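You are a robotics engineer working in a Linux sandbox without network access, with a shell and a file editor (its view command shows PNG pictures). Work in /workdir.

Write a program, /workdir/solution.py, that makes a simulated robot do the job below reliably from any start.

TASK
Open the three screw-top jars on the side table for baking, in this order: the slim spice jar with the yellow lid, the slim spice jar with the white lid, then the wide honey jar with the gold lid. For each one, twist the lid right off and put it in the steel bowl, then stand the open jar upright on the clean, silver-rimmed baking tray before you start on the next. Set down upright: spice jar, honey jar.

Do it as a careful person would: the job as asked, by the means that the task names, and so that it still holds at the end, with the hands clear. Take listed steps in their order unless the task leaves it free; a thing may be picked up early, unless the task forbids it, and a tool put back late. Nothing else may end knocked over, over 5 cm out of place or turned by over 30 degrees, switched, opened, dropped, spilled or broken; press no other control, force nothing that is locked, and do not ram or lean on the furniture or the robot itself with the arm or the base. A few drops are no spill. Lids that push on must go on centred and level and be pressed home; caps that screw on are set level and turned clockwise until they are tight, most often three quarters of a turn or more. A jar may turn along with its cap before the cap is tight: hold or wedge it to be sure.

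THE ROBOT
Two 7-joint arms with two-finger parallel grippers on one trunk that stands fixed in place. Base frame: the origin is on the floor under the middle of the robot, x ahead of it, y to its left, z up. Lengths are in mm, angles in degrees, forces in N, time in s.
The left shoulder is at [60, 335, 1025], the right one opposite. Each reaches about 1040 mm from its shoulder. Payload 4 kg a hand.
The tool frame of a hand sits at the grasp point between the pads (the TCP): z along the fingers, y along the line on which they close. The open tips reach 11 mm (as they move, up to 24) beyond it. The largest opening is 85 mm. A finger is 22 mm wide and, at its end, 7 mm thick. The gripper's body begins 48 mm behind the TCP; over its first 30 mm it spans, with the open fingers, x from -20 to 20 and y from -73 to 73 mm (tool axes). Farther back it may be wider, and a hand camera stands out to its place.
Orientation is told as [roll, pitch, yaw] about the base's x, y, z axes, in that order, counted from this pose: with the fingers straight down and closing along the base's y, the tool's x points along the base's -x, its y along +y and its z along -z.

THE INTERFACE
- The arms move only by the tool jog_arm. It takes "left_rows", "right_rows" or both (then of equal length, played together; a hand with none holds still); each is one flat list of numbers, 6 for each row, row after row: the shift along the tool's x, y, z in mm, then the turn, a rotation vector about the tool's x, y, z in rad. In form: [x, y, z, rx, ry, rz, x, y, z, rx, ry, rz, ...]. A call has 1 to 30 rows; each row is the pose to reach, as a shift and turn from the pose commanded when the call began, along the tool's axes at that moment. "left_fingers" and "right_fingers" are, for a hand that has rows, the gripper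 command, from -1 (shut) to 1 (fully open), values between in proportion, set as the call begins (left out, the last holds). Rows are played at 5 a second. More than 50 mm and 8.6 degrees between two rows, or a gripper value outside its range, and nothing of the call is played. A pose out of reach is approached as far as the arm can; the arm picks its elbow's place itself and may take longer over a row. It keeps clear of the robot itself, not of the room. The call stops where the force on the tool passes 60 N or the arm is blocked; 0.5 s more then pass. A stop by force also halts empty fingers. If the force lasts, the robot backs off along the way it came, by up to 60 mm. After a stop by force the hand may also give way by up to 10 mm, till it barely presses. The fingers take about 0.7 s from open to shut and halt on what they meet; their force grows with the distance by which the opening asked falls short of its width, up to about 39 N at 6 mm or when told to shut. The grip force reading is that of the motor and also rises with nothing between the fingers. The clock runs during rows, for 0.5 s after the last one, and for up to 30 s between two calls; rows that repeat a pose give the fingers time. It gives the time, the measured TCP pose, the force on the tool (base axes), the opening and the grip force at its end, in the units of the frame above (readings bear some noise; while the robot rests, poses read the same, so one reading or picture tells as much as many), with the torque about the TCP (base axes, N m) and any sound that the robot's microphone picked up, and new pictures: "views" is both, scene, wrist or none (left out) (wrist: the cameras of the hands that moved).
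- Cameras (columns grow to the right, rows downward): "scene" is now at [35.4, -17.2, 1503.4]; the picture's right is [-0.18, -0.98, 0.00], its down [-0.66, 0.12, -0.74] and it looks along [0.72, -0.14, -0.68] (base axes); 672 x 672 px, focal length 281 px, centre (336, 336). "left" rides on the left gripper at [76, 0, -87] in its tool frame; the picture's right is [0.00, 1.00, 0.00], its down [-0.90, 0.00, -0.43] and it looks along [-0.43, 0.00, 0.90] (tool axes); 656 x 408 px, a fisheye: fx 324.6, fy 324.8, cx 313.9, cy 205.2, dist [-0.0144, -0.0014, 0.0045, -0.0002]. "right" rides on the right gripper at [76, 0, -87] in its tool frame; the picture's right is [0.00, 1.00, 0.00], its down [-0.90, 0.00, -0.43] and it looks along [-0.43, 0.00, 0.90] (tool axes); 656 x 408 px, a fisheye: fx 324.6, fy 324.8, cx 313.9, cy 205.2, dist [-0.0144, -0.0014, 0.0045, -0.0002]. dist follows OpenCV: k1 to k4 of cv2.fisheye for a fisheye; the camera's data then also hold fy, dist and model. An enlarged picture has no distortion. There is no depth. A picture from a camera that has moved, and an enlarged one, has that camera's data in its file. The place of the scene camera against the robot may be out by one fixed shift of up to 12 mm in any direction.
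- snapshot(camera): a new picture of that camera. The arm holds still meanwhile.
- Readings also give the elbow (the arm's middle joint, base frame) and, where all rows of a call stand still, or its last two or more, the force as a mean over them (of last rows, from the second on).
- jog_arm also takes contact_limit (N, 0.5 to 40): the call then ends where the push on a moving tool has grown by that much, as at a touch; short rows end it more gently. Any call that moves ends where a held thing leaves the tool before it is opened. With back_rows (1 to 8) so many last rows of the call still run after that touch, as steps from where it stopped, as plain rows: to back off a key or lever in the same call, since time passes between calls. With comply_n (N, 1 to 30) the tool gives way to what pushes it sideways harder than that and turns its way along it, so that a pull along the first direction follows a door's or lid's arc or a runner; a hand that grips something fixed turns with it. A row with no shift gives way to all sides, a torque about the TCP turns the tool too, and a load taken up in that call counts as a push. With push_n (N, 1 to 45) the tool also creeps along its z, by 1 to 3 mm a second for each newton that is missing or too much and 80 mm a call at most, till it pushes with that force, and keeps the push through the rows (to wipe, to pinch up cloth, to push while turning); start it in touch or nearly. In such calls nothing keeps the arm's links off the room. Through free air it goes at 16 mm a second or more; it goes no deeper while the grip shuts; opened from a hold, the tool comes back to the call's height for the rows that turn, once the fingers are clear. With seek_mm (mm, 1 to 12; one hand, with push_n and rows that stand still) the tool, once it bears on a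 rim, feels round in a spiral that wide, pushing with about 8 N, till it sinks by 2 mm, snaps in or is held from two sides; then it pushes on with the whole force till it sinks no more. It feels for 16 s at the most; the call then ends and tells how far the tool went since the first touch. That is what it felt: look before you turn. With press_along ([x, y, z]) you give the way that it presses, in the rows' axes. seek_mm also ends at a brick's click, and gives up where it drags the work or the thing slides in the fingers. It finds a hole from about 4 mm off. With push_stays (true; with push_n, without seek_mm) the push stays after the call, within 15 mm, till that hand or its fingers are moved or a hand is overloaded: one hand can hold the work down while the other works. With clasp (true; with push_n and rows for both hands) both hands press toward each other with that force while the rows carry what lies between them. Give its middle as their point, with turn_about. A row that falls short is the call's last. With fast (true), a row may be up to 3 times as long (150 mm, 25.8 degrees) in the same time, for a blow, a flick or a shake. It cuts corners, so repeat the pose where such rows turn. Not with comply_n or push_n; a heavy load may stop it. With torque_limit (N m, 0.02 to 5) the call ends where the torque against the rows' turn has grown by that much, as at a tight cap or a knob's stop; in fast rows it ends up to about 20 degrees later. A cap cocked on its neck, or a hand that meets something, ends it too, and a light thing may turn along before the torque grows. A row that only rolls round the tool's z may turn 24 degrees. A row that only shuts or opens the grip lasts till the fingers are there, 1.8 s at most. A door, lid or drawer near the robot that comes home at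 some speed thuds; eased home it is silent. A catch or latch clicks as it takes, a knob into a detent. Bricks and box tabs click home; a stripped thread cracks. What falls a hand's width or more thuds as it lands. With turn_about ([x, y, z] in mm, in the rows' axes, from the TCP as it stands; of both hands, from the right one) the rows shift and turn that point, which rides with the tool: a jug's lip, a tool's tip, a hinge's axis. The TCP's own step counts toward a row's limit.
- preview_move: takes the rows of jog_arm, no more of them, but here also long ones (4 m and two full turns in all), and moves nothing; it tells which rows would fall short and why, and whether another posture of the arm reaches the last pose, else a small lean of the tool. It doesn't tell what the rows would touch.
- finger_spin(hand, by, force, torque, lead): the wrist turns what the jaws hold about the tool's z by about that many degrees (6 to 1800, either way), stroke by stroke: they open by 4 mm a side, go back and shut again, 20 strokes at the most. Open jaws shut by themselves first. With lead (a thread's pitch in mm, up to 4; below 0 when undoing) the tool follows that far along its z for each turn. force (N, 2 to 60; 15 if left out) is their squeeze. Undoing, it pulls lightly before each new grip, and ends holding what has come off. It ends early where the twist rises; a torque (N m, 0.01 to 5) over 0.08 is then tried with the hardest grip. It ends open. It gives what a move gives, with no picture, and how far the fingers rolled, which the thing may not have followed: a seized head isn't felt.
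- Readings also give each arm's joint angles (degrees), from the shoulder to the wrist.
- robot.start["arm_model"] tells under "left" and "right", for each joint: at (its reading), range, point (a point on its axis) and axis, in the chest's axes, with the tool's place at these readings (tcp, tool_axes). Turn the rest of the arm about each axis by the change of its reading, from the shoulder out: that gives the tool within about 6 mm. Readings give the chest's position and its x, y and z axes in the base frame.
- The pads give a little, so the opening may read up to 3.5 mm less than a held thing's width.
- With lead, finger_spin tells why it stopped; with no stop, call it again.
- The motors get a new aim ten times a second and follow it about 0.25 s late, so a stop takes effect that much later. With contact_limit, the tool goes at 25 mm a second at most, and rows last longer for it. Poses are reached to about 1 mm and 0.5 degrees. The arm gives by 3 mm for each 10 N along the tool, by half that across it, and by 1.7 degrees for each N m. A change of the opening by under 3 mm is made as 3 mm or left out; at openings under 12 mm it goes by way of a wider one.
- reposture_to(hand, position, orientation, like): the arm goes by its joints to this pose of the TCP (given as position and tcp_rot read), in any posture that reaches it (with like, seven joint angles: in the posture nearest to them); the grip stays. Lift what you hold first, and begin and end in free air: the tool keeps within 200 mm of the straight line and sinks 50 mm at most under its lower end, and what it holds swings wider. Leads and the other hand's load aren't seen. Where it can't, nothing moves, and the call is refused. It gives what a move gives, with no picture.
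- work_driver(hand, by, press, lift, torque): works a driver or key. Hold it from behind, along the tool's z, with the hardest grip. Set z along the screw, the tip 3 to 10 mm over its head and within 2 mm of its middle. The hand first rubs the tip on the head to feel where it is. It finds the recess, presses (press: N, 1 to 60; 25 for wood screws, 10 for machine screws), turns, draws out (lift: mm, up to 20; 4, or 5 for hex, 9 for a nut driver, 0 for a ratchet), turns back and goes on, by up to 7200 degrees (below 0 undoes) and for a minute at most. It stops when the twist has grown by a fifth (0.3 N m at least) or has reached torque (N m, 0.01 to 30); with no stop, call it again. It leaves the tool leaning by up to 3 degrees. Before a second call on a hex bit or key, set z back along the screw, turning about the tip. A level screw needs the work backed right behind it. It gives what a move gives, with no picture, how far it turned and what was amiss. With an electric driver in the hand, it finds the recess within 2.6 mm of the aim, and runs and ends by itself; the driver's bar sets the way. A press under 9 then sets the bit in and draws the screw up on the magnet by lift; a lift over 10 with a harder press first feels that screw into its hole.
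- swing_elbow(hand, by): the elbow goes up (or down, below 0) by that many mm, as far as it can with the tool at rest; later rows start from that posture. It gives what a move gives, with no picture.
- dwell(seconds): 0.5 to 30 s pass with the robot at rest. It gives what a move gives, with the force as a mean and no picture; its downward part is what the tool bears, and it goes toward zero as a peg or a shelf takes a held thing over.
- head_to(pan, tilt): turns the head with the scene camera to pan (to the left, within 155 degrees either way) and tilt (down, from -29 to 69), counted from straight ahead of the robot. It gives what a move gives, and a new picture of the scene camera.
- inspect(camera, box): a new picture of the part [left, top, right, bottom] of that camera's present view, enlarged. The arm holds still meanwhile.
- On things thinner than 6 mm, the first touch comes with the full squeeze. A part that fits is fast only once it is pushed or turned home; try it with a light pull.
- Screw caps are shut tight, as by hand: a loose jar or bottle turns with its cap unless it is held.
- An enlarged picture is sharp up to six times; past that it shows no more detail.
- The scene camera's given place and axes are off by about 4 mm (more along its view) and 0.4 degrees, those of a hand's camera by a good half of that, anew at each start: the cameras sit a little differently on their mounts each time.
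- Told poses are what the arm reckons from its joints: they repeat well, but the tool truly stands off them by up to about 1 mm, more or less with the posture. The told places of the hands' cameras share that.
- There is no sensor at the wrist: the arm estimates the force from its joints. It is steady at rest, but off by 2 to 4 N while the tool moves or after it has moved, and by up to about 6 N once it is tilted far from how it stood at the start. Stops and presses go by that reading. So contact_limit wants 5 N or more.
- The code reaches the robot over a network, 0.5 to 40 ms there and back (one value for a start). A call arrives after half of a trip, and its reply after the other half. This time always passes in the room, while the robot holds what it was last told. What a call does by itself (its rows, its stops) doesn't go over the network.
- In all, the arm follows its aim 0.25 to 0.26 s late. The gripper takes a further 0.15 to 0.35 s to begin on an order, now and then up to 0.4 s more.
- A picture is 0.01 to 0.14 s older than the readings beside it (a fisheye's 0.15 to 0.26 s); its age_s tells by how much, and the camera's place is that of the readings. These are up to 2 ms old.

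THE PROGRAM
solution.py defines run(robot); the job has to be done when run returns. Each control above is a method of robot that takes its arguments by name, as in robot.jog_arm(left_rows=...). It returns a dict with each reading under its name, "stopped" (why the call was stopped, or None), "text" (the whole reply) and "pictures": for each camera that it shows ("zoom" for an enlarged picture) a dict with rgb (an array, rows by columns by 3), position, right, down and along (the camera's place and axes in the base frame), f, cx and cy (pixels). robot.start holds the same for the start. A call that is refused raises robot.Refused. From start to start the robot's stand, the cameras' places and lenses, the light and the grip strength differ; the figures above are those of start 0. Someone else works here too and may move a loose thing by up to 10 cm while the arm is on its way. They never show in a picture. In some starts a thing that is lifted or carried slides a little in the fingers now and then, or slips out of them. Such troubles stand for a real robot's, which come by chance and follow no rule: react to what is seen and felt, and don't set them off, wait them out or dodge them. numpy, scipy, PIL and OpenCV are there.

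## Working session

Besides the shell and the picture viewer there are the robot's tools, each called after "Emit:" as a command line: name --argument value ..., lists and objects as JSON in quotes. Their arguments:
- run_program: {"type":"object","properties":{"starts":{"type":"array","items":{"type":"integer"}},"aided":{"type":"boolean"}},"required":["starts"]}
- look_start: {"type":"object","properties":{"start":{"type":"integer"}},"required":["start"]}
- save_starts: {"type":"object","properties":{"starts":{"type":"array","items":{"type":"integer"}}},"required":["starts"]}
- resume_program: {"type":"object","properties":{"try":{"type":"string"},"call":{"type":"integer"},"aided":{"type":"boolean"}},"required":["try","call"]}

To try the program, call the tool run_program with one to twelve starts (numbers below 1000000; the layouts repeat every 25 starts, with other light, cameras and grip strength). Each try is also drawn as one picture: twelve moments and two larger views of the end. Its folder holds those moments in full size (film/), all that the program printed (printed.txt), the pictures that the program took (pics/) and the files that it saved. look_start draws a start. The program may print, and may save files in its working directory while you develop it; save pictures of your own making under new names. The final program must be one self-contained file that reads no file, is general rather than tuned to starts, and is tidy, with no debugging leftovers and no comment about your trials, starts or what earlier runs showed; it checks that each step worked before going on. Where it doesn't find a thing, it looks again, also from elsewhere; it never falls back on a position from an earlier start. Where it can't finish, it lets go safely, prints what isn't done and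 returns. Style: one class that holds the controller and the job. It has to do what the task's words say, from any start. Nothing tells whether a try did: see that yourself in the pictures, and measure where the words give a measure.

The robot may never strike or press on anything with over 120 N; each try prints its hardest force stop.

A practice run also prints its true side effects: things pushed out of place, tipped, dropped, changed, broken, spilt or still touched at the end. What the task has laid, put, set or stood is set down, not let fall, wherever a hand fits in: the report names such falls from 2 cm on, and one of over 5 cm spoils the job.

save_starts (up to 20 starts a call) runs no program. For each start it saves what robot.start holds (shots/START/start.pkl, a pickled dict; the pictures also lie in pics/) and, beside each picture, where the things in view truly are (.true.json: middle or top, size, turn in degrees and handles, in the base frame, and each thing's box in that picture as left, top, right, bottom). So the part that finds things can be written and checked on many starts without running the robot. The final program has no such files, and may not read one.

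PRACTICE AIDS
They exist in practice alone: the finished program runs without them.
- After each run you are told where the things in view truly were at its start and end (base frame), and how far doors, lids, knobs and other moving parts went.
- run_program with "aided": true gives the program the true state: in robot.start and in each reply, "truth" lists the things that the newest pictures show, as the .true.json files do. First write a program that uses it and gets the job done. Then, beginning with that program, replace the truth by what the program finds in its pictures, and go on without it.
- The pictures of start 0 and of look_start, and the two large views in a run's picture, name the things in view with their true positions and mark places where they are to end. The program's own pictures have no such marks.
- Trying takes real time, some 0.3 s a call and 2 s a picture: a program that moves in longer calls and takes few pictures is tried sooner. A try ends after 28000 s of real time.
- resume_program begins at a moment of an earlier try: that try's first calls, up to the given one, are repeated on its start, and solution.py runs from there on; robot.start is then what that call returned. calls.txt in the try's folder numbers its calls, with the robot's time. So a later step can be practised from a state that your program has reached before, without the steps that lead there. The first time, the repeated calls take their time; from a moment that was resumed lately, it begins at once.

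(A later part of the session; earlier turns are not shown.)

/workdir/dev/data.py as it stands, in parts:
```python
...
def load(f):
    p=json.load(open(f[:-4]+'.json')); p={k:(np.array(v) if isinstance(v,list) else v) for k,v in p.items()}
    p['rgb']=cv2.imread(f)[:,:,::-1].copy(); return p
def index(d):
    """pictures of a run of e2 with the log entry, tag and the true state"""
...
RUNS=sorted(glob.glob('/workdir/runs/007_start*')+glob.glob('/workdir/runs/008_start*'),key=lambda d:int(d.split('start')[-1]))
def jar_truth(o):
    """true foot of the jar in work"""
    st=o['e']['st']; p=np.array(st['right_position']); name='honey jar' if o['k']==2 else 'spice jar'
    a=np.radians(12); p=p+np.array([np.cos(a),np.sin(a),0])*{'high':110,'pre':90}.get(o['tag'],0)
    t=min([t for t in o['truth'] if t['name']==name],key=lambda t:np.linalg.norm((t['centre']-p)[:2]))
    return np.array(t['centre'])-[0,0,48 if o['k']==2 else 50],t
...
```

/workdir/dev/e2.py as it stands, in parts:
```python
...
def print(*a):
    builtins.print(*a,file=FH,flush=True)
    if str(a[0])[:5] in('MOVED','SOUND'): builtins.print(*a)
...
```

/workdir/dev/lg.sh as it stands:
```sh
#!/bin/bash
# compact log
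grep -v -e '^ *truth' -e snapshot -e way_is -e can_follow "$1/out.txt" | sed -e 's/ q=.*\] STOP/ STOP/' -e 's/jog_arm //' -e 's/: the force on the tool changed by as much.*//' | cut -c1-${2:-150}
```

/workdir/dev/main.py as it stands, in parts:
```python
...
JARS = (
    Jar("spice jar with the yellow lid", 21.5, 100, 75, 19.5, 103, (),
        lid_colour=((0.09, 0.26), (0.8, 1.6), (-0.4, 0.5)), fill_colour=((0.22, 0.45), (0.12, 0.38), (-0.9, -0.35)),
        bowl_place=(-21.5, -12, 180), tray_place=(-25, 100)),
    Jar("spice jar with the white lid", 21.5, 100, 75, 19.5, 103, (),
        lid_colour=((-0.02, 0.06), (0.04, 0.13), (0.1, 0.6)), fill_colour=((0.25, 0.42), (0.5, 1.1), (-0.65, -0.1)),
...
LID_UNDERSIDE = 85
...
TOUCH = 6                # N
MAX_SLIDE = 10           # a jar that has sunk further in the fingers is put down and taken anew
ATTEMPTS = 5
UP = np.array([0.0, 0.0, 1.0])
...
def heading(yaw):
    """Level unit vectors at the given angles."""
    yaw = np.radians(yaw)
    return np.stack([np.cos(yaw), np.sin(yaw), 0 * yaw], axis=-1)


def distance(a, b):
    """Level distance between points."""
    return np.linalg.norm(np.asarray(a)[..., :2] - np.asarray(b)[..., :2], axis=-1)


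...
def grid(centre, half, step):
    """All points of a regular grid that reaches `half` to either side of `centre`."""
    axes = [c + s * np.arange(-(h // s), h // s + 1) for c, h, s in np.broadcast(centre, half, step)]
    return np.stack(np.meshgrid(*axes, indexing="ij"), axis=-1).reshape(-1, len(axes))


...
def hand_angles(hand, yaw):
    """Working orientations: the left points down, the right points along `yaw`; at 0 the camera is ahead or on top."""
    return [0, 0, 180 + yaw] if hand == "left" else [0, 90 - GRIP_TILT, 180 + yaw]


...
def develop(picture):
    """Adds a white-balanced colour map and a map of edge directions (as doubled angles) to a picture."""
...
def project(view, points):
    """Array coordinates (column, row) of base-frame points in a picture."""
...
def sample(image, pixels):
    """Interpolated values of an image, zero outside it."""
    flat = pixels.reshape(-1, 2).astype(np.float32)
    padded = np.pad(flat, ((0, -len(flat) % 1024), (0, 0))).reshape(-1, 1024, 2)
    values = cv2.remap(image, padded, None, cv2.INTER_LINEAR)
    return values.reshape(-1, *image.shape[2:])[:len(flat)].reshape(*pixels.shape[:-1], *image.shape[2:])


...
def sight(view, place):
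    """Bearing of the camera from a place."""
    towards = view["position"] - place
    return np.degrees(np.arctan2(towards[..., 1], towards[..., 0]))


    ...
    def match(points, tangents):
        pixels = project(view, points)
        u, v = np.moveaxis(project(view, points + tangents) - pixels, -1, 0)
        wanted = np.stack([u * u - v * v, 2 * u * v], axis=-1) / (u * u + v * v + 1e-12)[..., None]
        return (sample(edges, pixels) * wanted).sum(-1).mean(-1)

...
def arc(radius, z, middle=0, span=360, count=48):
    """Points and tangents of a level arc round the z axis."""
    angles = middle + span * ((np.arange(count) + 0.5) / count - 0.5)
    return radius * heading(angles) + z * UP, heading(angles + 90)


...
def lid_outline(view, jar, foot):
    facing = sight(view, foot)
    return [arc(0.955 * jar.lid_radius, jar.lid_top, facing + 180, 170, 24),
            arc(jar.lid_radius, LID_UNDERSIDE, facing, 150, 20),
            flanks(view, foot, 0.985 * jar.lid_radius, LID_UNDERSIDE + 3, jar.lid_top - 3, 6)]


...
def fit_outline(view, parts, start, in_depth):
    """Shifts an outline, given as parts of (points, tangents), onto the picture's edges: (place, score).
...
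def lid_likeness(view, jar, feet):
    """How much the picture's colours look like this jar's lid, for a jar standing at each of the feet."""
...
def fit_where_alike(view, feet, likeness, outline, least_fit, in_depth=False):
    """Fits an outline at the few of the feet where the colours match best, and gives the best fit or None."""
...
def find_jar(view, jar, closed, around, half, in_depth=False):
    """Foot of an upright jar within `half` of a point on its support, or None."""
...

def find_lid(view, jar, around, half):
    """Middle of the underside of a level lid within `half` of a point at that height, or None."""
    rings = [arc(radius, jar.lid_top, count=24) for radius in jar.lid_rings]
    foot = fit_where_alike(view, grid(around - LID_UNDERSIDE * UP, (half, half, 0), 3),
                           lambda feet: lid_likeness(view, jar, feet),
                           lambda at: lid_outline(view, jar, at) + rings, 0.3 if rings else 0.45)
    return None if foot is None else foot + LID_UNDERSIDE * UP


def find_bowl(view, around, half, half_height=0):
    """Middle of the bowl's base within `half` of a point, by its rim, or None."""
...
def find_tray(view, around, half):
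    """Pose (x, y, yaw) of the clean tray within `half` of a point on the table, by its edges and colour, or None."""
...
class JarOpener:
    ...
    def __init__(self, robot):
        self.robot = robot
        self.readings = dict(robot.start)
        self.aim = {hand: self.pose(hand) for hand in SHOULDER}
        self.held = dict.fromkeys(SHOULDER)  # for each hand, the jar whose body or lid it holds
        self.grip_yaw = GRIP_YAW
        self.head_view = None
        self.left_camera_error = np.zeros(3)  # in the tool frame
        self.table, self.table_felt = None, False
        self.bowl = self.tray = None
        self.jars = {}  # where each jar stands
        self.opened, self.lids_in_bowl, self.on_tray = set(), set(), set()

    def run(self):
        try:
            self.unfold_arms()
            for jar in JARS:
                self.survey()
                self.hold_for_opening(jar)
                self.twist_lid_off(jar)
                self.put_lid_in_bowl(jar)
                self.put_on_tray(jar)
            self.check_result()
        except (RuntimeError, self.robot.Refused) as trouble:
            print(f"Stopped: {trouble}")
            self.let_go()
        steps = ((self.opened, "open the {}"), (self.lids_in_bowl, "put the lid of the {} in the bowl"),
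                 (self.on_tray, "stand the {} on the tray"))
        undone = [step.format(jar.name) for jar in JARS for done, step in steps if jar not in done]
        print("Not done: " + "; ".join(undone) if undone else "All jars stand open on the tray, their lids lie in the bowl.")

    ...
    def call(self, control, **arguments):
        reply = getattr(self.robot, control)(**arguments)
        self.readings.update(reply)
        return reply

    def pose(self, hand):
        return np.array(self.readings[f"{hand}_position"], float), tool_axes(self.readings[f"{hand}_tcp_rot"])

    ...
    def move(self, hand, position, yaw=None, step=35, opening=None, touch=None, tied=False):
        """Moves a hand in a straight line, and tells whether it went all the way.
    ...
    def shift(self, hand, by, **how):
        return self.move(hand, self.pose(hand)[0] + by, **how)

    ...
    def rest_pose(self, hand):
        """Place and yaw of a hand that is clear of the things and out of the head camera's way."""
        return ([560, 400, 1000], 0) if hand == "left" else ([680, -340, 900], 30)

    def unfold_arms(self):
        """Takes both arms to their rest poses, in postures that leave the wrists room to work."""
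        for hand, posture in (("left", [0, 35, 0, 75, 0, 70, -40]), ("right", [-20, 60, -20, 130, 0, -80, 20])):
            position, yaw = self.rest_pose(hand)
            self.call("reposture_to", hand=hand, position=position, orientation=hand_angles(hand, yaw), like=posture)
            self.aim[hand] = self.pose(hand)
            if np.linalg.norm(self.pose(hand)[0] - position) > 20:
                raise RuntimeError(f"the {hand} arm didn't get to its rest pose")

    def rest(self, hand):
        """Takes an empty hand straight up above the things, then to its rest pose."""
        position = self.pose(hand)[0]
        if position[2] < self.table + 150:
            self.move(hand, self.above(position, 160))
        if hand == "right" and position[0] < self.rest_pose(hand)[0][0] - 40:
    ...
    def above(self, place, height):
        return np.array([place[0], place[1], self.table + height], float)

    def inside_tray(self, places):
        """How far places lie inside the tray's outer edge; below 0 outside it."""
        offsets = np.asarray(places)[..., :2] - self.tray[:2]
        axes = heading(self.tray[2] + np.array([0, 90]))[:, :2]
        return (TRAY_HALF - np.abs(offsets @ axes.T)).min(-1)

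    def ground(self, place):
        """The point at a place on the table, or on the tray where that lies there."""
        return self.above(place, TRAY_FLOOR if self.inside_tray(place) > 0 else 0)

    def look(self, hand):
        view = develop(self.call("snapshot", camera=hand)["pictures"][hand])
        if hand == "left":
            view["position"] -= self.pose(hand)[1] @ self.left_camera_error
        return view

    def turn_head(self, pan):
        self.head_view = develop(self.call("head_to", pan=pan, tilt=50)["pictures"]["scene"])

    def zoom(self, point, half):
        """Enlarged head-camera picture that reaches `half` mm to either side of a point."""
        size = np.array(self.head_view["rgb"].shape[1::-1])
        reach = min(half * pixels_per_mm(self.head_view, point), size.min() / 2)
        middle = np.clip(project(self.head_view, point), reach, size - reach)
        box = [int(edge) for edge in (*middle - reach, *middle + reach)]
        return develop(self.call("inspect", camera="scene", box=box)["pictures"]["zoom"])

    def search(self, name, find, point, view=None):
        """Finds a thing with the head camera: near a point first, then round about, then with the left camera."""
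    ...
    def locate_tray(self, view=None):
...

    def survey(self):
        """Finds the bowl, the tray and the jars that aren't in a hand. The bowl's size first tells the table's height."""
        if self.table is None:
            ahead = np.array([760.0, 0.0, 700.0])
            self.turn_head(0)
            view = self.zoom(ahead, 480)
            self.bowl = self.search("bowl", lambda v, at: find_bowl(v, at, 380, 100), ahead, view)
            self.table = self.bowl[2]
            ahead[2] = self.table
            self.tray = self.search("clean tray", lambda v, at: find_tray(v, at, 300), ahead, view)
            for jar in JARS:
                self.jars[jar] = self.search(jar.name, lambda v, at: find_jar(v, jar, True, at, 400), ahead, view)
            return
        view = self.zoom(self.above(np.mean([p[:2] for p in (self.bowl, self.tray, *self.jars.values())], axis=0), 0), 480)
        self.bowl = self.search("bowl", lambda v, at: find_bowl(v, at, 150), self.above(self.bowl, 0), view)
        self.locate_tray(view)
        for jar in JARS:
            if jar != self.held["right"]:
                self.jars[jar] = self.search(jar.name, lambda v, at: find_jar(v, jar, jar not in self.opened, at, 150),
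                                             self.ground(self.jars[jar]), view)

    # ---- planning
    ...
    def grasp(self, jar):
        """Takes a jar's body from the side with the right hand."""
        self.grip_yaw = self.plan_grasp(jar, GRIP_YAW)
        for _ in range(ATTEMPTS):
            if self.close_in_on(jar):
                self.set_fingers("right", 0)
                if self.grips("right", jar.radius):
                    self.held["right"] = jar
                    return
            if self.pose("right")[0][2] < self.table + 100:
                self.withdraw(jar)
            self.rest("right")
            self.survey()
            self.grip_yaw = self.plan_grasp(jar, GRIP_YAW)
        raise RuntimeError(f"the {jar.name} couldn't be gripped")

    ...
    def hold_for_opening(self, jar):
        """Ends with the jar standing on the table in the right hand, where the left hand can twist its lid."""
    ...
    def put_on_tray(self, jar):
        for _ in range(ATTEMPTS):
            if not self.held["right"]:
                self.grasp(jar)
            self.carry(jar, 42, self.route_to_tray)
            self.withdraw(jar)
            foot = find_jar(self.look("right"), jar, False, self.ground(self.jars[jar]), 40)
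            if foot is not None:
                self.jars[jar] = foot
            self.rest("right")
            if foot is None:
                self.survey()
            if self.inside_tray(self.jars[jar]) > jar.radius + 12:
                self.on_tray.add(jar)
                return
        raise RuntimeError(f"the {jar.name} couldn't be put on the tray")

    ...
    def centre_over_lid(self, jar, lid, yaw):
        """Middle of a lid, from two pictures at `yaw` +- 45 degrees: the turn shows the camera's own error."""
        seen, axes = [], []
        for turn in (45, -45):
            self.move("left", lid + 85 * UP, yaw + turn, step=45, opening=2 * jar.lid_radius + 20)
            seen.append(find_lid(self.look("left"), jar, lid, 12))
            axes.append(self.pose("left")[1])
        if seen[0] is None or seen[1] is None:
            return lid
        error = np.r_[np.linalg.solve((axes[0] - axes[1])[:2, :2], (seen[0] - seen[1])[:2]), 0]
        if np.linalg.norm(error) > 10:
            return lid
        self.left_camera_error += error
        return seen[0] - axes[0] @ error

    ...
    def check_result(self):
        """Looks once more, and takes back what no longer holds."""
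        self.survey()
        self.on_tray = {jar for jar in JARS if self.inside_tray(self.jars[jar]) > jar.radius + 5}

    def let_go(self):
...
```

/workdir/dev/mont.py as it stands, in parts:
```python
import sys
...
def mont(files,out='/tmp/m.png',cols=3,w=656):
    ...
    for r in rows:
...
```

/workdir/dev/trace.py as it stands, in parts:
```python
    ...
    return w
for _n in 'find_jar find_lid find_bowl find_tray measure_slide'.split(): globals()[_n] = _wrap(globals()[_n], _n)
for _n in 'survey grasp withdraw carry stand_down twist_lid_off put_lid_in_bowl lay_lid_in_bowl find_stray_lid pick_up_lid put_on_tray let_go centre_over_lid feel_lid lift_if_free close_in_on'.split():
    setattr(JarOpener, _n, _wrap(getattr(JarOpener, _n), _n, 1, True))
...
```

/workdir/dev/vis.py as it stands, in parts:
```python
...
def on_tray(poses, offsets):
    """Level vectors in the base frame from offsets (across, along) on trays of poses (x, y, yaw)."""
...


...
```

View /tmp/m.png

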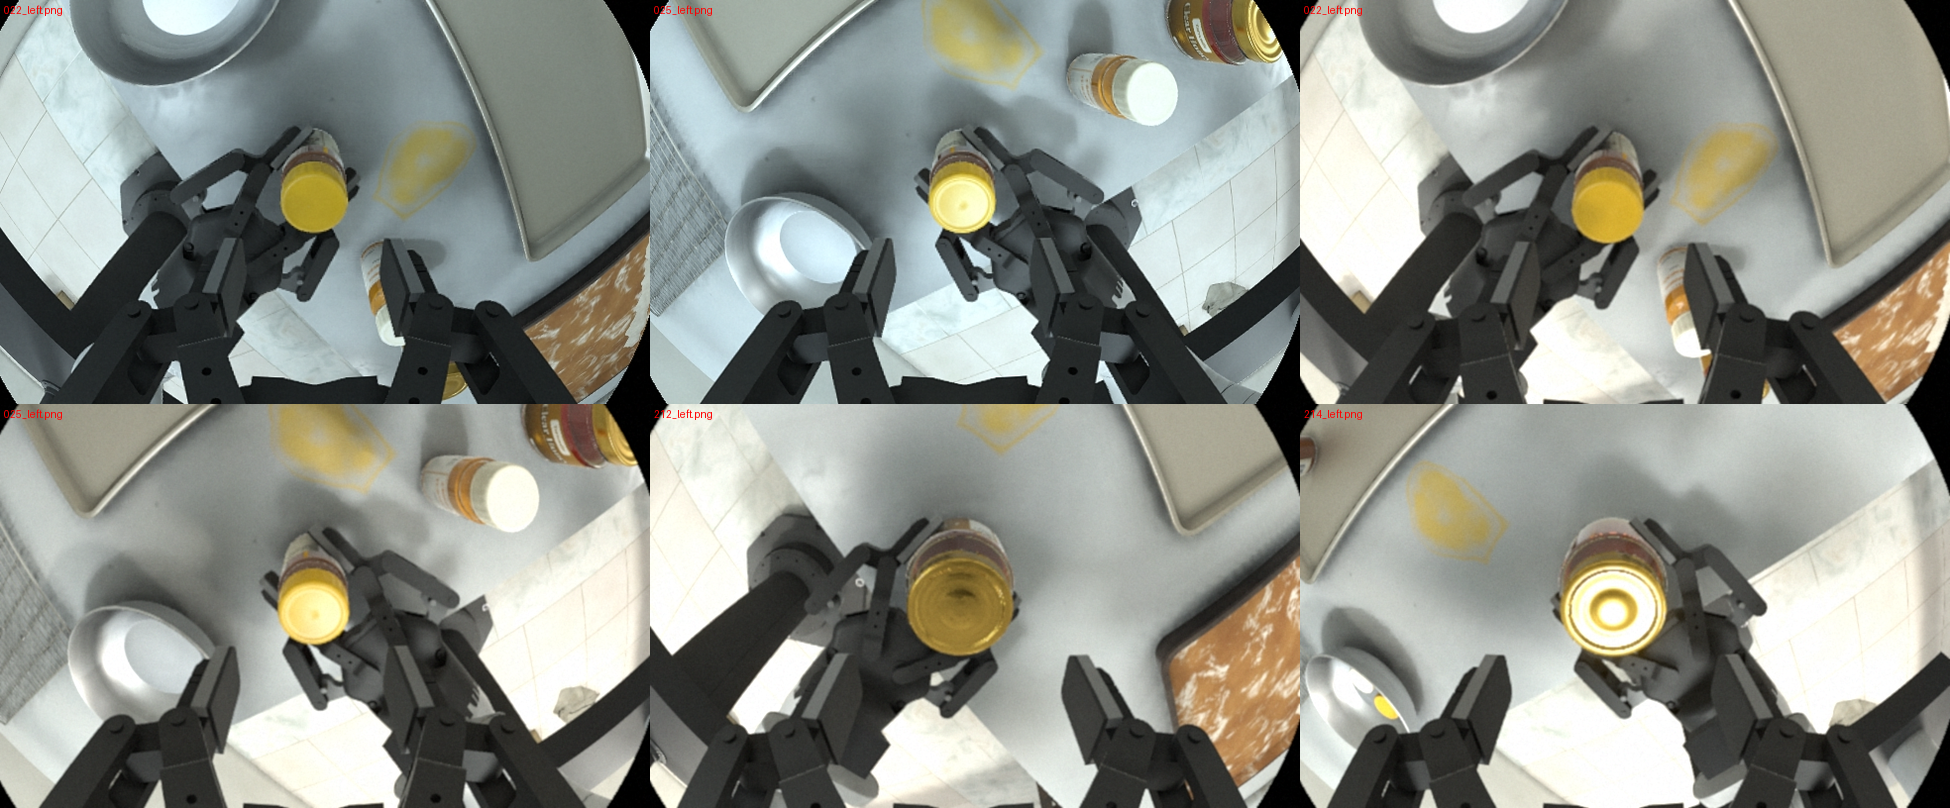

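```bash
cd /workdir/dev; python3 - <<'EOF'
s=open('main.py').read()
s=s.replace('''def find_lid(view, jar, around, half):
    """Middle of the underside of a level lid within `half` of a point at that height, or None."""
    rings = [arc(radius, jar.lid_top, count=24) for radius in jar.lid_rings]
    foot = fit_where_alike(view, grid(around - LID_UNDERSIDE * UP, (half, half, 0), 3),
                           lambda feet: lid_likeness(view, jar, feet),
                           lambda at: lid_outline(view, jar, at) + rings, 0.3 if rings else 0.45)
    return None if foot is None else foot + LID_UNDERSIDE * UP
''','''def lid_from_above(view, jar, foot):
    return lid_outline(view, jar, foot) + [arc(radius, jar.lid_top, count=24) for radius in jar.lid_rings]


def find_lid(view, jar, around, half):
    """Middle of the underside of a level lid within `half` of a point at that height, or None."""
    foot = fit_where_alike(view, grid(around - LID_UNDERSIDE * UP, (half, half, 0), 3),
                           lambda feet: lid_likeness(view, jar, feet),
                           lambda at: lid_from_above(view, jar, at), 0.3 if jar.lid_rings else 0.45)
    return None if foot is None else foot + LID_UNDERSIDE * UP


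def fit_lid(view, jar, lid):
    """Like find_lid, for a lid whose place is known to a few mm; by edges alone, since its top may glare."""
    starts = grid(lid - LID_UNDERSIDE * UP, (5, 5, 0), 5)
    fits = [fit_outline(view, lid_from_above(view, jar, foot), foot, in_depth=False) for foot in starts]
    foot, fit = max(fits, key=lambda result: result[1])
    return foot + LID_UNDERSIDE * UP if fit > 0.3 and distance(foot, lid) < 12 else None
''')
s=s.replace('seen.append(find_lid(self.look("left"), jar, lid, 12))','seen.append(fit_lid(self.look("left"), jar, lid))')
open('main.py','w').write(s)
EOF
sed -i 's/find_jar find_lid find_bowl/find_jar find_lid fit_lid find_bowl/' trace.py
cat > data2.py <<'EOF'
"""pictures of traced runs, with the finder calls and truth lines that followed them"""
import re,glob,numpy as np
from data import load
def arr(s): return np.array(s.strip('[]').split(),float)
def events(d):
    fs=sorted(f for f in glob.glob(d+'/pics/*.png') if '/000_' not in f); out=[]; cur=None
    for l in open(d+'/out.txt'):
        if re.match(r' *\d+ t=\S+ (snapshot|inspect|head_to)',l): cur=dict(f=fs[len(out)],line=l,calls=[],truth=[]); out.append(cur)
        elif l.strip().startswith('truth'): cur['truth']=[(m[0].strip(),arr(m[1])) for m in re.findall(r'([a-z ]+) (\[[^]]*\])',l.strip()[6:])]
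        elif l.strip().startswith('=') and cur and '(view' in l or 'measure_slide' in l: cur['calls'].append(l.strip()[2:])
    assert len(out)==len(fs)
    return out
EOF
cat > t7.py <<'EOF'
from data import load,index,RUNS,jar_truth
from data2 import *
from main import *
import collections
np.set_printoptions(precision=1,suppress=True,linewidth=200)
rng=np.random.default_rng(0); K={'yellow':0,'white':1,'honey':2}
def best(view,jar,lid):
    starts = grid(lid - LID_UNDERSIDE * UP, (5, 5, 0), 5)
    fits = [fit_outline(view, lid_from_above(view, jar, foot), foot, in_depth=False) for foot in starts]
    foot, fit = max(fits, key=lambda result: result[1]); return foot+85*UP,fit
for d in sorted(glob.glob('/workdir/runs/010_*')):
    for e in events(d):
        for c in e['calls']:
            m=re.match(r'find_lid\(view, (\w+), (\[[^]]*\]), 12\) -> (None|\[[^]]*\])',c)
            if m:
                lid=arr(m[2]); t=min([p for n,p in e['truth'] if n=='lid'],key=lambda p:distance(p,lid))
                v=develop(load(e['f'])); r,fit=best(v,JARS[K[m[1]]],lid); print(d[-7:],m[1],(r-t)[:2],round(fit,2),'old',None if m[3]=='None' else (arr(m[3])-t)[:2], 'right cam',(lid-t)[:2])
S=collections.defaultdict(list)
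for d in RUNS:
    for o in index(d):
        if o['tag']=='over':
            v=develop(load(o['f'])); f=jar_truth(o)[0]+85*UP; r,fit=best(v,JARS[o['k']],f+np.r_[rng.uniform(-6,6,2),0]); S[o['k']].append([*(r-f)[:2],fit*10])
for k in S: print(k,np.min(S[k],0),np.median(S[k],0),np.max(S[k],0))
EOF
python3 t7.py
```

```text
_start1 yellow [2.7 2.2] 0.7 old [3.1 2. ] right cam [-0.7  0. ]
_start1 yellow [ 2.8 -2.4] 0.65 old None right cam [-0.7  0. ]
_start1 white [ 1.  -0.5] 0.8 old [ 1.1 -0.4] right cam [-1.8  0.3]
_start1 white [-0.7 -1.1] 0.7 old [-0.9 -1.3] right cam [-1.8  0.3]
_start1 honey [1.8 1.4] 0.51 old [0.4 1.9] right cam [-0.6 -0.3]
_start1 honey [ 2.7 -1.9] 0.66 old [ 3.2 -0.5] right cam [-0.6 -0.3]
start10 yellow [-0.1 -0.7] 0.86 old [ 0.  -0.7] right cam [1.7 0. ]
start10 yellow [-0.1  0.3] 0.83 old None right cam [1.7 0. ]
start10 white [-0.  -0.6] 0.89 old [ 0.  -0.6] right cam [ 1.6 -0.5]
start10 white [-0.2  0.4] 0.86 old [-0.1  0.5] right cam [ 1.6 -0.5]
start10 honey [-1.2 -3.4] 0.53 old [-0.9 -2.8] right cam [ 1.1 -0.1]
start10 honey [-2.6  0.5] 0.68 old None right cam [ 1.1 -0.1]
_start5 yellow [2.3 1. ] 0.84 old [2.3 0.9] right cam [-2.5 -0.8]
_start5 yellow [ 0.9 -2.8] 0.76 old None right cam [-2.5 -0.8]
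_start5 white [3.  1.2] 0.89 old [2.9 1.1] right cam [-2.3  0.5]
_start5 white [ 0.9 -2.5] 0.81 old [ 1.  -2.4] right cam [-2.3  0.5]
_start5 honey [2.7 0.8] 0.47 old [0.1 0. ] right cam [-2.1 -1. ]
_start5 honey [ 1.7 -3. ] 0.67 old [ 0.9 -0.3] right cam [-2.1 -1. ]
_start6 yellow [ 0.2 -1. ] 0.82 old [ 0.2 -1.1] right cam [ 3.2 -0.3]
_start6 yellow [0.4 0.3] 0.8 old [0.2 0.3] right cam [ 3.2 -0.3]
_start6 white [1.  0.5] 0.79 old [1.5 1.2] right cam [2.1 0.2]
_start6 white [0.3 0.8] 0.73 old [1.  0.2] right cam [2.1 0.2]
_start6 honey [3.3 3.3] 0.51 old [0.3 1.5] right cam [4.8 0.1]
_start6 honey [ 3.4 -1.6] 0.65 old [ 3.9 -1.2] right cam [4.8 0.1]
0 [-1.8 -2.3  7.5] [0.2 0.3 8.6] [2.7 3.3 9. ]
1 [-2.  -2.4  7.8] [-0.   0.5  9. ] [2.9 3.6 9.3]
2 [-3.4 -2.4  6.1] [0.  0.4 6.7] [3.5 2.8 7.4]
```

```bash
cd /workdir; dev/lg.sh runs/010_start10 | grep -n -A14 -m1 '>> carry' | cut -c1-150; cd dev; python3 - <<'EOF'
from data2 import *
import mont
E=events('/workdir/runs/010_start10')
i=[k for k,e in enumerate(E) if any('measure_slide' in c for c in e['calls'])][0]
for e in E[i-1:i+2]: print(e['f'],e['truth'][:3])
E6=events('/workdir/runs/010_start6')
j=[k for k,e in enumerate(E6) if any('measure_slide' in c and '10.0' in c[-12:] for c in e['calls'])][0]
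for e in E6[j-1:j+2]: print(e['f'],[t for t in e['truth'] if 'honey' in t[0]])
mont.mont([e['f'] for e in E[i-1:i+2]]+[e['f'] for e in E6[j-1:j+2]],cols=3,w=600)
EOF
```

```text
79:>> carry(yellow, 42, fn)
80- 52 t=94.8 right p=[622.1, 96.9, 778.2] r=[0.8, 77.7, -167.2] F=[-0.1, -1.7, -4.2] w=41.2 q=[33, 79, -32, 98, -30, -88, 30]
81-     = measure_slide(yellow, view, [622.7  97.  689.3], view, [622.3  96.9 731. ]) -> inf 0.0s
82->> stand_down(yellow)
83- 54 t=95.9 dwell 
84- 55 t=97.7 right p=[622.9, 97.1, 762.4] r=[1.0, 77.7, -167.1] F=[0.1, -2.5, -1.3] w=41.2 STOP stopped in row 7 (right hand)
85- 56 t=98.8 right p=[622.8, 97.1, 762.4] r=[0.9, 77.7, -167.1] F=[0.2, -2.3, -1.3] w=41.2 STOP stopped in row 3 (right hand)
86-     = carry(yellow, 42, fn) -> False 0.2s
87->> withdraw(yellow)
88- 57 t=99.9 right p=[622.8, 97.1, 762.3] r=[1.0, 77.7, -167.1] F=[0.5, -2.0, -2.0] w=67.6 q=[33, 81, -31, 96, -29, -88, 29]
89- 58 t=101.4 right p=[553.7, 82.2, 782.3] r=[0.9, 77.7, -167.1] F=[-0.8, -2.6, -2.5] w=67.6 q=[36, 79, -34, 108, -34, -99, 25]
90- 59 t=102.7 right p=[523.6, 76.0, 881.3] r=[-0.5, 77.9, -168.4] F=[-0.2, -0.9, -2.0] w=67.6 q=[36, 67, -40, 117, -42, -101, 28]
91-     = find_jar(view, yellow, False, [622.3  96.9 689.3], 40) -> [631.2  95.9 689.3] 0.1s
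92- 61 t=104.2 right p=[612.1, 94.1, 911.9] r=[-0.5, 78.0, -168.5] F=[-1.5, -1.5, -3.2] w=67.6 q=[29, 63, -39, 106, -38, -86, 38]
93- 62 t=107.6 right p=[679.6, -338.9, 901.0] r=[-0.4, 78.0, -150.4] F=[-0.3, -1.3, -2.5] w=67.6 q=[-38, 56, -19, 116, 58, -60, 0]
/workdir/runs/010_start10/pics/066_right.png [('spice jar', array([621.,  97., 740.])), ('baking tray', array([900.,  50., 694.])), ('spice jar', array([620., -30., 740.]))]
/workdir/runs/010_start10/pics/068_right.png [('spice jar', array([624.,  97., 757.])), ('baking tray', array([900.,  50., 694.])), ('spice jar', array([620., -30., 740.]))]
/workdir/runs/010_start10/pics/077_right.png [('spice jar', array([629.,  98., 740.])), ('baking tray', array([900.,  50., 694.])), ('spice jar', array([620., -30., 740.]))]
/workdir/runs/010_start6/pics/218_right.png [('honey jar', array([ 670., -210.,  758.]))]
/workdir/runs/010_start6/pics/221_right.png [('honey jar', array([637.,  15., 739.]))]
/workdir/runs/010_start6/pics/232_right.png [('honey jar', array([637.,  13., 738.]))]
```

View /tmp/m.png

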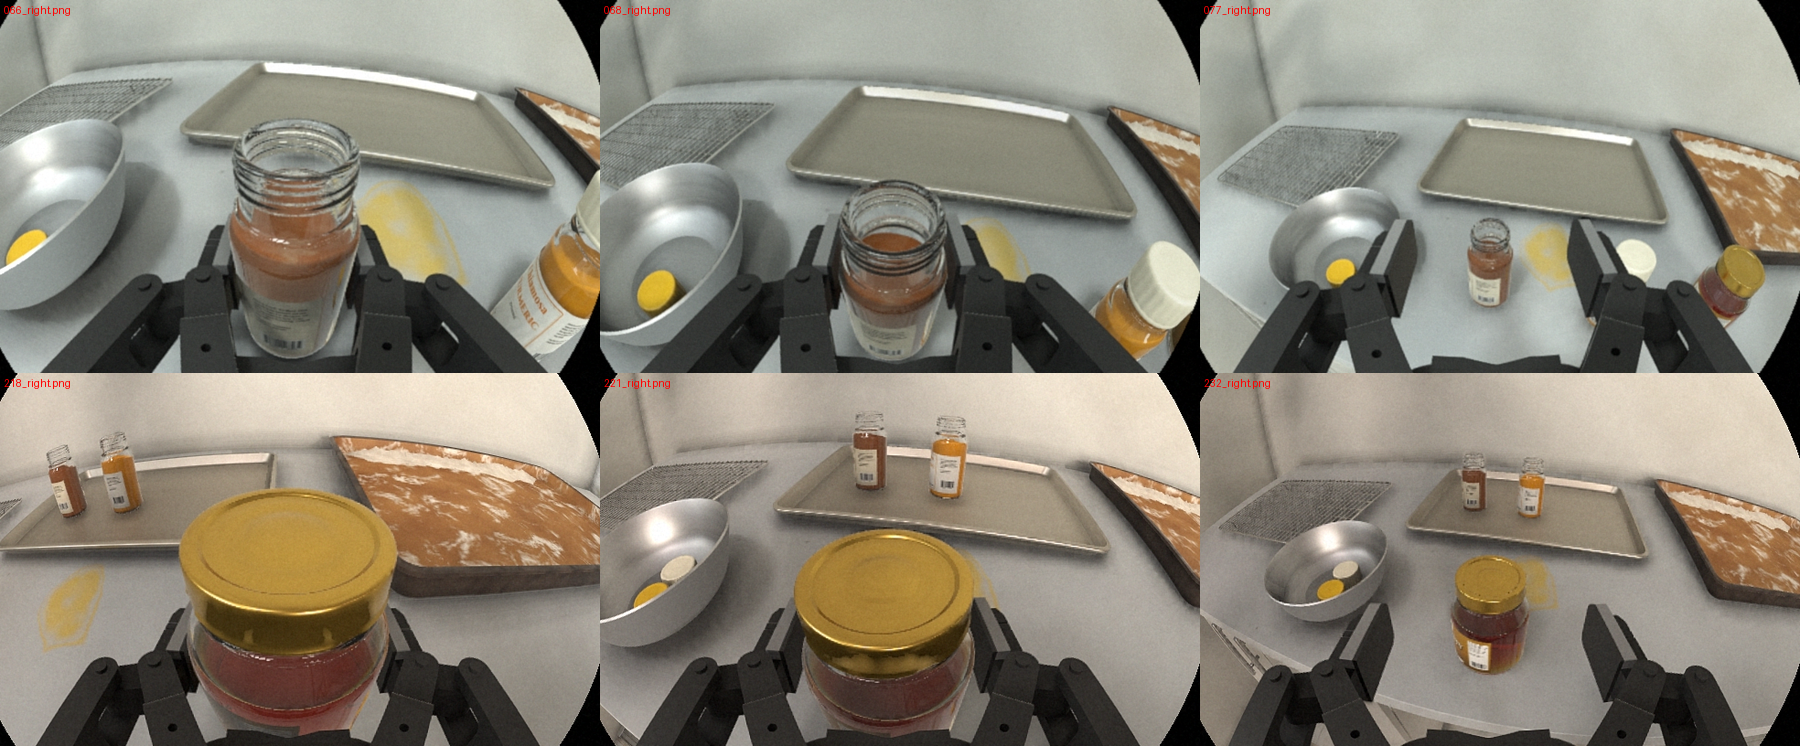

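```bash
cd /workdir/dev; cat slides.py; python3 slides.py | cut -c1-220 | head -50; python3 - <<'EOF'
import json,glob
keys=set()
for f in glob.glob('/workdir/runs/00[78]*/log.json'):
    for e in json.load(open(f)):
        for t in e.get('truth') or []: keys|=set(t)
print(keys); print(t)
EOF
```

```text
import json,sys,glob,numpy as np
for d in sys.argv[1:]:
    L=json.load(open(d+'/log.json')); out=[]; last={}
    for e in L:
        st=e['st']
        for h,names in (('right',('spice jar','honey jar')),('left',('lid',))):
            if st[h+'_finger_force']<20: last.pop(h,None); continue
            p=np.array(st[h+'_position'])
            for t in e['truth'] or []:
                if t['name'] in names and np.linalg.norm(np.array(t['centre'])-p)<45 and np.linalg.norm((np.array(t['centre'])-p)[:2])<18:
                    dz=t['centre'][2]-p[2]
                    if h in last and (abs(dz-last[h][0])>2.5 or abs(t['tilt']-last[h][1])>2): out.append(f"n{e['n']} {t['name'][:5]} dz{dz-last[h][0]:.0f} tilt{t['tilt']} x{p[0]:.0f} z{p[2]:.0f}")
                    last[h]=(dz,t['tilt'])
    print(d.split('_')[-1],' | '.join(out))
{'foot_top_z', 'centre', 'tilt', 'size', 'handles', 'axis', 'moves', 'now', 'pivot', 'name', 'yaw', 'top', 'shut_open'}
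{'name': 'baking tray', 'centre': [950.0, 0.0, 699.0], 'size': [390.0, 270.0, 18.0], 'yaw': -90.0, 'tilt': 0, 'foot_top_z': [690.0, 708.0]}
```

```bash
cd /workdir/dev; python3 slides.py ../runs/007* ../runs/008* | cut -c1-300; grep -h truth ../runs/010_start10/out.txt | sed -n 11,14p | cut -c1-200
```

```text
start1 
start2 
start3 
start4 n42 spice dz-4 tilt1 x880 z771 | n89 honey dz-3 tilt3 x589 z751 | n123 honey dz-5 tilt4 x880 z772
start5 
start6 n53 spice dz-14 tilt0 x640 z751 | n98 honey dz-18 tilt0 x640 z754 | n132 honey dz-5 tilt3 x931 z772
start10 n41 spice dz-29 tilt1 x620 z778 | n42 spice dz1 tilt6 x881 z779 | n89 honey dz-17 tilt0 x600 z752 | n112 lid dz-0 tilt3 x622 z729 | n116 honey dz-3 tilt4 x599 z794
start11 n47 spice dz-3 tilt3 x599 z750
start12 
start13 
start14 
start15 n89 honey dz-17 tilt0 x599 z752 | n123 honey dz-4 tilt4 x880 z778
start16 
start17 
start18 
start7 n106 lid dz0 tilt4 x621 z727
start8 n121 lid dz1 tilt3 x620 z729
start9 
       truth spice jar [621.  97. 740.] 0; baking tray [900.  50. 694.] ; spice jar [620. -30. 740.] 0; honey jar [ 620. -160.  738.] 0; lid [620. -30. 784.] 0; lid [596. 265. 706.] 0; steel bowl [619
       truth spice jar [624.  97. 757.] 5; baking tray [900.  50. 694.] ; spice jar [620. -30. 740.] 0; honey jar [ 620. -160.  738.] 0; lid [620. -30. 784.] 0; lid [596. 265. 706.] 0; steel bowl [619
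       truth spice jar [629.  98. 740.] 0; baking tray [900.  50. 694.] ; spice jar [620. -30. 740.] 0; honey jar [ 620. -160.  738.] 0; lid [620. -30. 784.] 0; lid [596. 265. 706.] 0; lid [ 620. -160
       truth spice jar [629.  98. 740.] 0; baking tray [900.  50. 694.] ; spice jar [620. -30. 740.] 0; honey jar [ 620. -160.  738.] 0; lid [620. -30. 784.] 0; lid [596. 265. 706.] 0; lid [ 620. -160
```

```bash
cd /workdir/dev; cat > t8.py <<'EOF'
from data2 import *
from main import *
import main,sys
np.set_printoptions(precision=2,suppress=True,linewidth=250)
K={'yellow':0,'white':1,'honey':2}
def curve(jar, before, foot_before, after, foot_after):
    def skin(view, foot, sunk):
        heights, angles = grid((68, sight(view, foot)), (32, 60), (1.5, 5)).T
        radii = np.interp(heights, (jar.fill + 3, LID_UNDERSIDE), (jar.radius, jar.lid_radius - 2))
        points = foot + radii[:, None] * heading(angles) + (heights - sunk[:, None])[..., None] * UP
        texture = sample(cv2.GaussianBlur(view["colour"], (0, 0), 3), project(view, points)) * (3, 1.5, 1)
        texture = (texture - texture.mean(1, keepdims=True)).reshape(len(sunk), -1)
        return texture / (np.linalg.norm(texture, axis=1, keepdims=True) + 1e-6)
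    slides = np.arange(-4.0, 36.0,2)
    return skin(after, foot_after, slides) @ skin(before, foot_before, np.zeros(1))[0]
for d in sys.argv[1:]:
    E=events(d); ref=None
    for i,e in enumerate(E):
        if 'snapshot right' in e['line'] and not e['calls']: ref=e
        for c in e['calls']:
            m=re.match(r'measure_slide\((\w+), view, (\[[^]]*\]), view, (\[[^]]*\])\) -> (\S+)',c)
            if m:
                f=arr(m[3]); t=min([p for n,p in e['truth'] if n.endswith('jar')],key=lambda p:distance(p,f)); true=f[2]+(48 if m[1]=='honey' else 50)-t[2]
                if abs(true)>2.5 or abs(float(m[4]))>2:
                    print(d[-7:],m[1],'true',round(true),'meas',m[4],e['f'][-13:]); print(curve(JARS[K[m[1]]],develop(load(ref['f'])),arr(m[2]),develop(load(e['f'])),f))
EOF
python3 t8.py /workdir/runs/010*
```

```text
start10 yellow true 24 meas inf 068_right.png
[0.2  0.25 0.3  0.37 0.43 0.48 0.5  0.5  0.48 0.47 0.45 0.43 0.42 0.4  0.37 0.34 0.29 0.24 0.2  0.16]
start10 yellow true 3 meas 5.0 103_right.png
[ 0.69  0.76  0.83  0.89  0.93  0.92  0.85  0.74  0.63  0.52  0.41  0.32  0.23  0.15  0.08  0.03 -0.01 -0.04 -0.07 -0.08]
_start6 yellow true 19 meas 11.0 076_right.png
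[ 0.28  0.34  0.4   0.46  0.51  0.56  0.6   0.62  0.62  0.61  0.6   0.57  0.5   0.42  0.34  0.27  0.2   0.13  0.06 -0.01]
_start6 honey true 19 meas 10.0 221_right.png
[0.56 0.59 0.63 0.67 0.71 0.76 0.8  0.82 0.81 0.76 0.69 0.6  0.53 0.46 0.41 0.36 0.3  0.24 0.19 0.13]
```

```bash
cd /workdir/dev; python3 - <<'EOF'
s=open('main.py').read()
def rep(a,b):
    global s
    assert s.count(a)==1,a
    s=s.replace(a,b)
rep('MAX_SLIDE = 10 ','MAX_SLIDE = 7  ')
rep('''        self.left_camera_error = np.zeros(3)  # in the tool frame
''','''        self.left_camera_error, self.times_measured = np.zeros(3), 0  # a running mean, in the tool frame
''')
rep('''        self.left_camera_error += error
''','''        self.times_measured += 1
        self.left_camera_error += error / self.times_measured
''')
rep('''            position, yaw = self.rest_pose(hand)
            self.call("reposture_to", hand=hand, position=position, orientation=hand_angles(hand, yaw), like=posture)
            self.aim[hand] = self.pose(hand)
            if np.linalg.norm(self.pose(hand)[0] - position) > 20:
                raise RuntimeError(f"the {hand} arm didn't get to its rest pose")
''','''            position, yaw = self.rest_pose(hand)
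            for higher in (0, 60, 120):
                try:
                    self.call("reposture_to", hand=hand, position=(position + higher * UP).tolist(),
                              orientation=hand_angles(hand, yaw), like=posture)
                    break
                except self.robot.Refused:
                    self.shift(hand, 40 * UP)
            if np.linalg.norm(self.pose(hand)[0] - position) > 4:
                self.move(hand, position, yaw)
''')
rep('''    def survey(self):
        """Finds the bowl, the tray and the jars that aren't in a hand. The bowl's size first tells the table's height."""
        if self.table is None:
            ahead = np.array([760.0, 0.0, 700.0])
            self.turn_head(0)
            view = self.zoom(ahead, 480)
            self.bowl = self.search("bowl", lambda v, at: find_bowl(v, at, 380, 100), ahead, view)
            self.table = self.bowl[2]
            ahead[2] = self.table
            self.tray = self.search("clean tray", lambda v, at: find_tray(v, at, 300), ahead, view)
            for jar in JARS:
                self.jars[jar] = self.search(jar.name, lambda v, at: find_jar(v, jar, True, at, 400), ahead, view)
            return
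        view = self.zoom(self.above(np.mean([p[:2] for p in (self.bowl, self.tray, *self.jars.values())], axis=0), 0), 480)
        self.bowl = self.search("bowl", lambda v, at: find_bowl(v, at, 150), self.above(self.bowl, 0), view)
        self.locate_tray(view)
        for jar in JARS:
            if jar != self.held["right"]:
                self.jars[jar] = self.search(jar.name, lambda v, at: find_jar(v, jar, jar not in self.opened, at, 150),
                                             self.ground(self.jars[jar]), view)
''','''    def locate_jar(self, jar, view=None):
        self.jars[jar] = self.search(jar.name, lambda v, at: find_jar(v, jar, jar not in self.opened, at, 150),
                                     self.ground(self.jars[jar]), view)

    def find_things(self):
        """Finds the bowl, whose size tells the table's height, and then the tray and the jars."""
        ahead = np.array([760.0, 0.0, 700.0])
        self.turn_head(0)
        view = self.zoom(ahead, 480)
        self.bowl = self.search("bowl", lambda v, at: find_bowl(v, at, 380, 100), ahead, view)
        self.table = ahead[2] = self.bowl[2]
        self.tray = self.search("clean tray", lambda v, at: find_tray(v, at, 300), ahead, view)
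        for jar in JARS:
            self.jars[jar] = self.search(jar.name, lambda v, at: find_jar(v, jar, True, at, 400), ahead, view)

    def survey(self):
        """Looks, with both hands at rest, where the bowl, the tray and the jars still to be done are now."""
        view = self.zoom(self.above(np.mean([self.bowl, self.tray, *self.jars.values()], axis=0), 0), 480)
        self.bowl = self.search("bowl", lambda v, at: find_bowl(v, at, 150), self.above(self.bowl, 0), view)
        self.locate_tray(view)
        for jar in JARS:
            if jar not in self.on_tray:
                self.locate_jar(jar, view)
            elif (foot := find_jar(view, jar, False, self.ground(self.jars[jar]), 150)) is not None:
                self.jars[jar] = foot
''')
rep('''            self.unfold_arms()
            for jar in JARS:
                self.survey()
                self.hold_for_opening(jar)
''','''            self.unfold_arms()
            self.find_things()
            for jar in JARS:
                self.hold_for_opening(jar)
''')
rep('''            foot = find_jar(self.look("right"), jar, False, self.ground(self.jars[jar]), 40)
            if foot is not None:
                self.jars[jar] = foot
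            self.rest("right")
            if foot is None:
                self.survey()
            if''','''            self.rest("right")
            self.survey()
            if''')
rep('''        """Looks once more, and takes back what no longer holds."""
        self.survey()
        self.on_tray = {jar for jar in JARS if self.inside_tray(self.jars[jar]) > jar.radius + 5}
''','''        """Looks once more for each open jar, and puts one back that has left the tray."""
        view = self.zoom(self.above(self.tray, 0), 320)
        for jar in JARS:
            self.on_tray.remove(jar)
            self.locate_jar(jar, view)
            if self.inside_tray(self.jars[jar]) > jar.radius:
                self.on_tray.add(jar)
            else:
                self.put_on_tray(jar)
''')
open('main.py','w').write(s)
EOF
grep -n 'self.aim' main.py; sed -i "s/'survey grasp/'find_things survey check_result grasp/" trace.py; cd ..; cat dev/main.py dev/trace.py > solution.py; python3 -c "import solution"; rm -f out.txt
```

```text
365:        self.aim = {hand: self.pose(hand) for hand in SHOULDER}
413:            start, axes = self.aim[hand] if tied else self.pose(hand)
424:            self.aim[hand] = self.pose(hand) if stopped else target
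```

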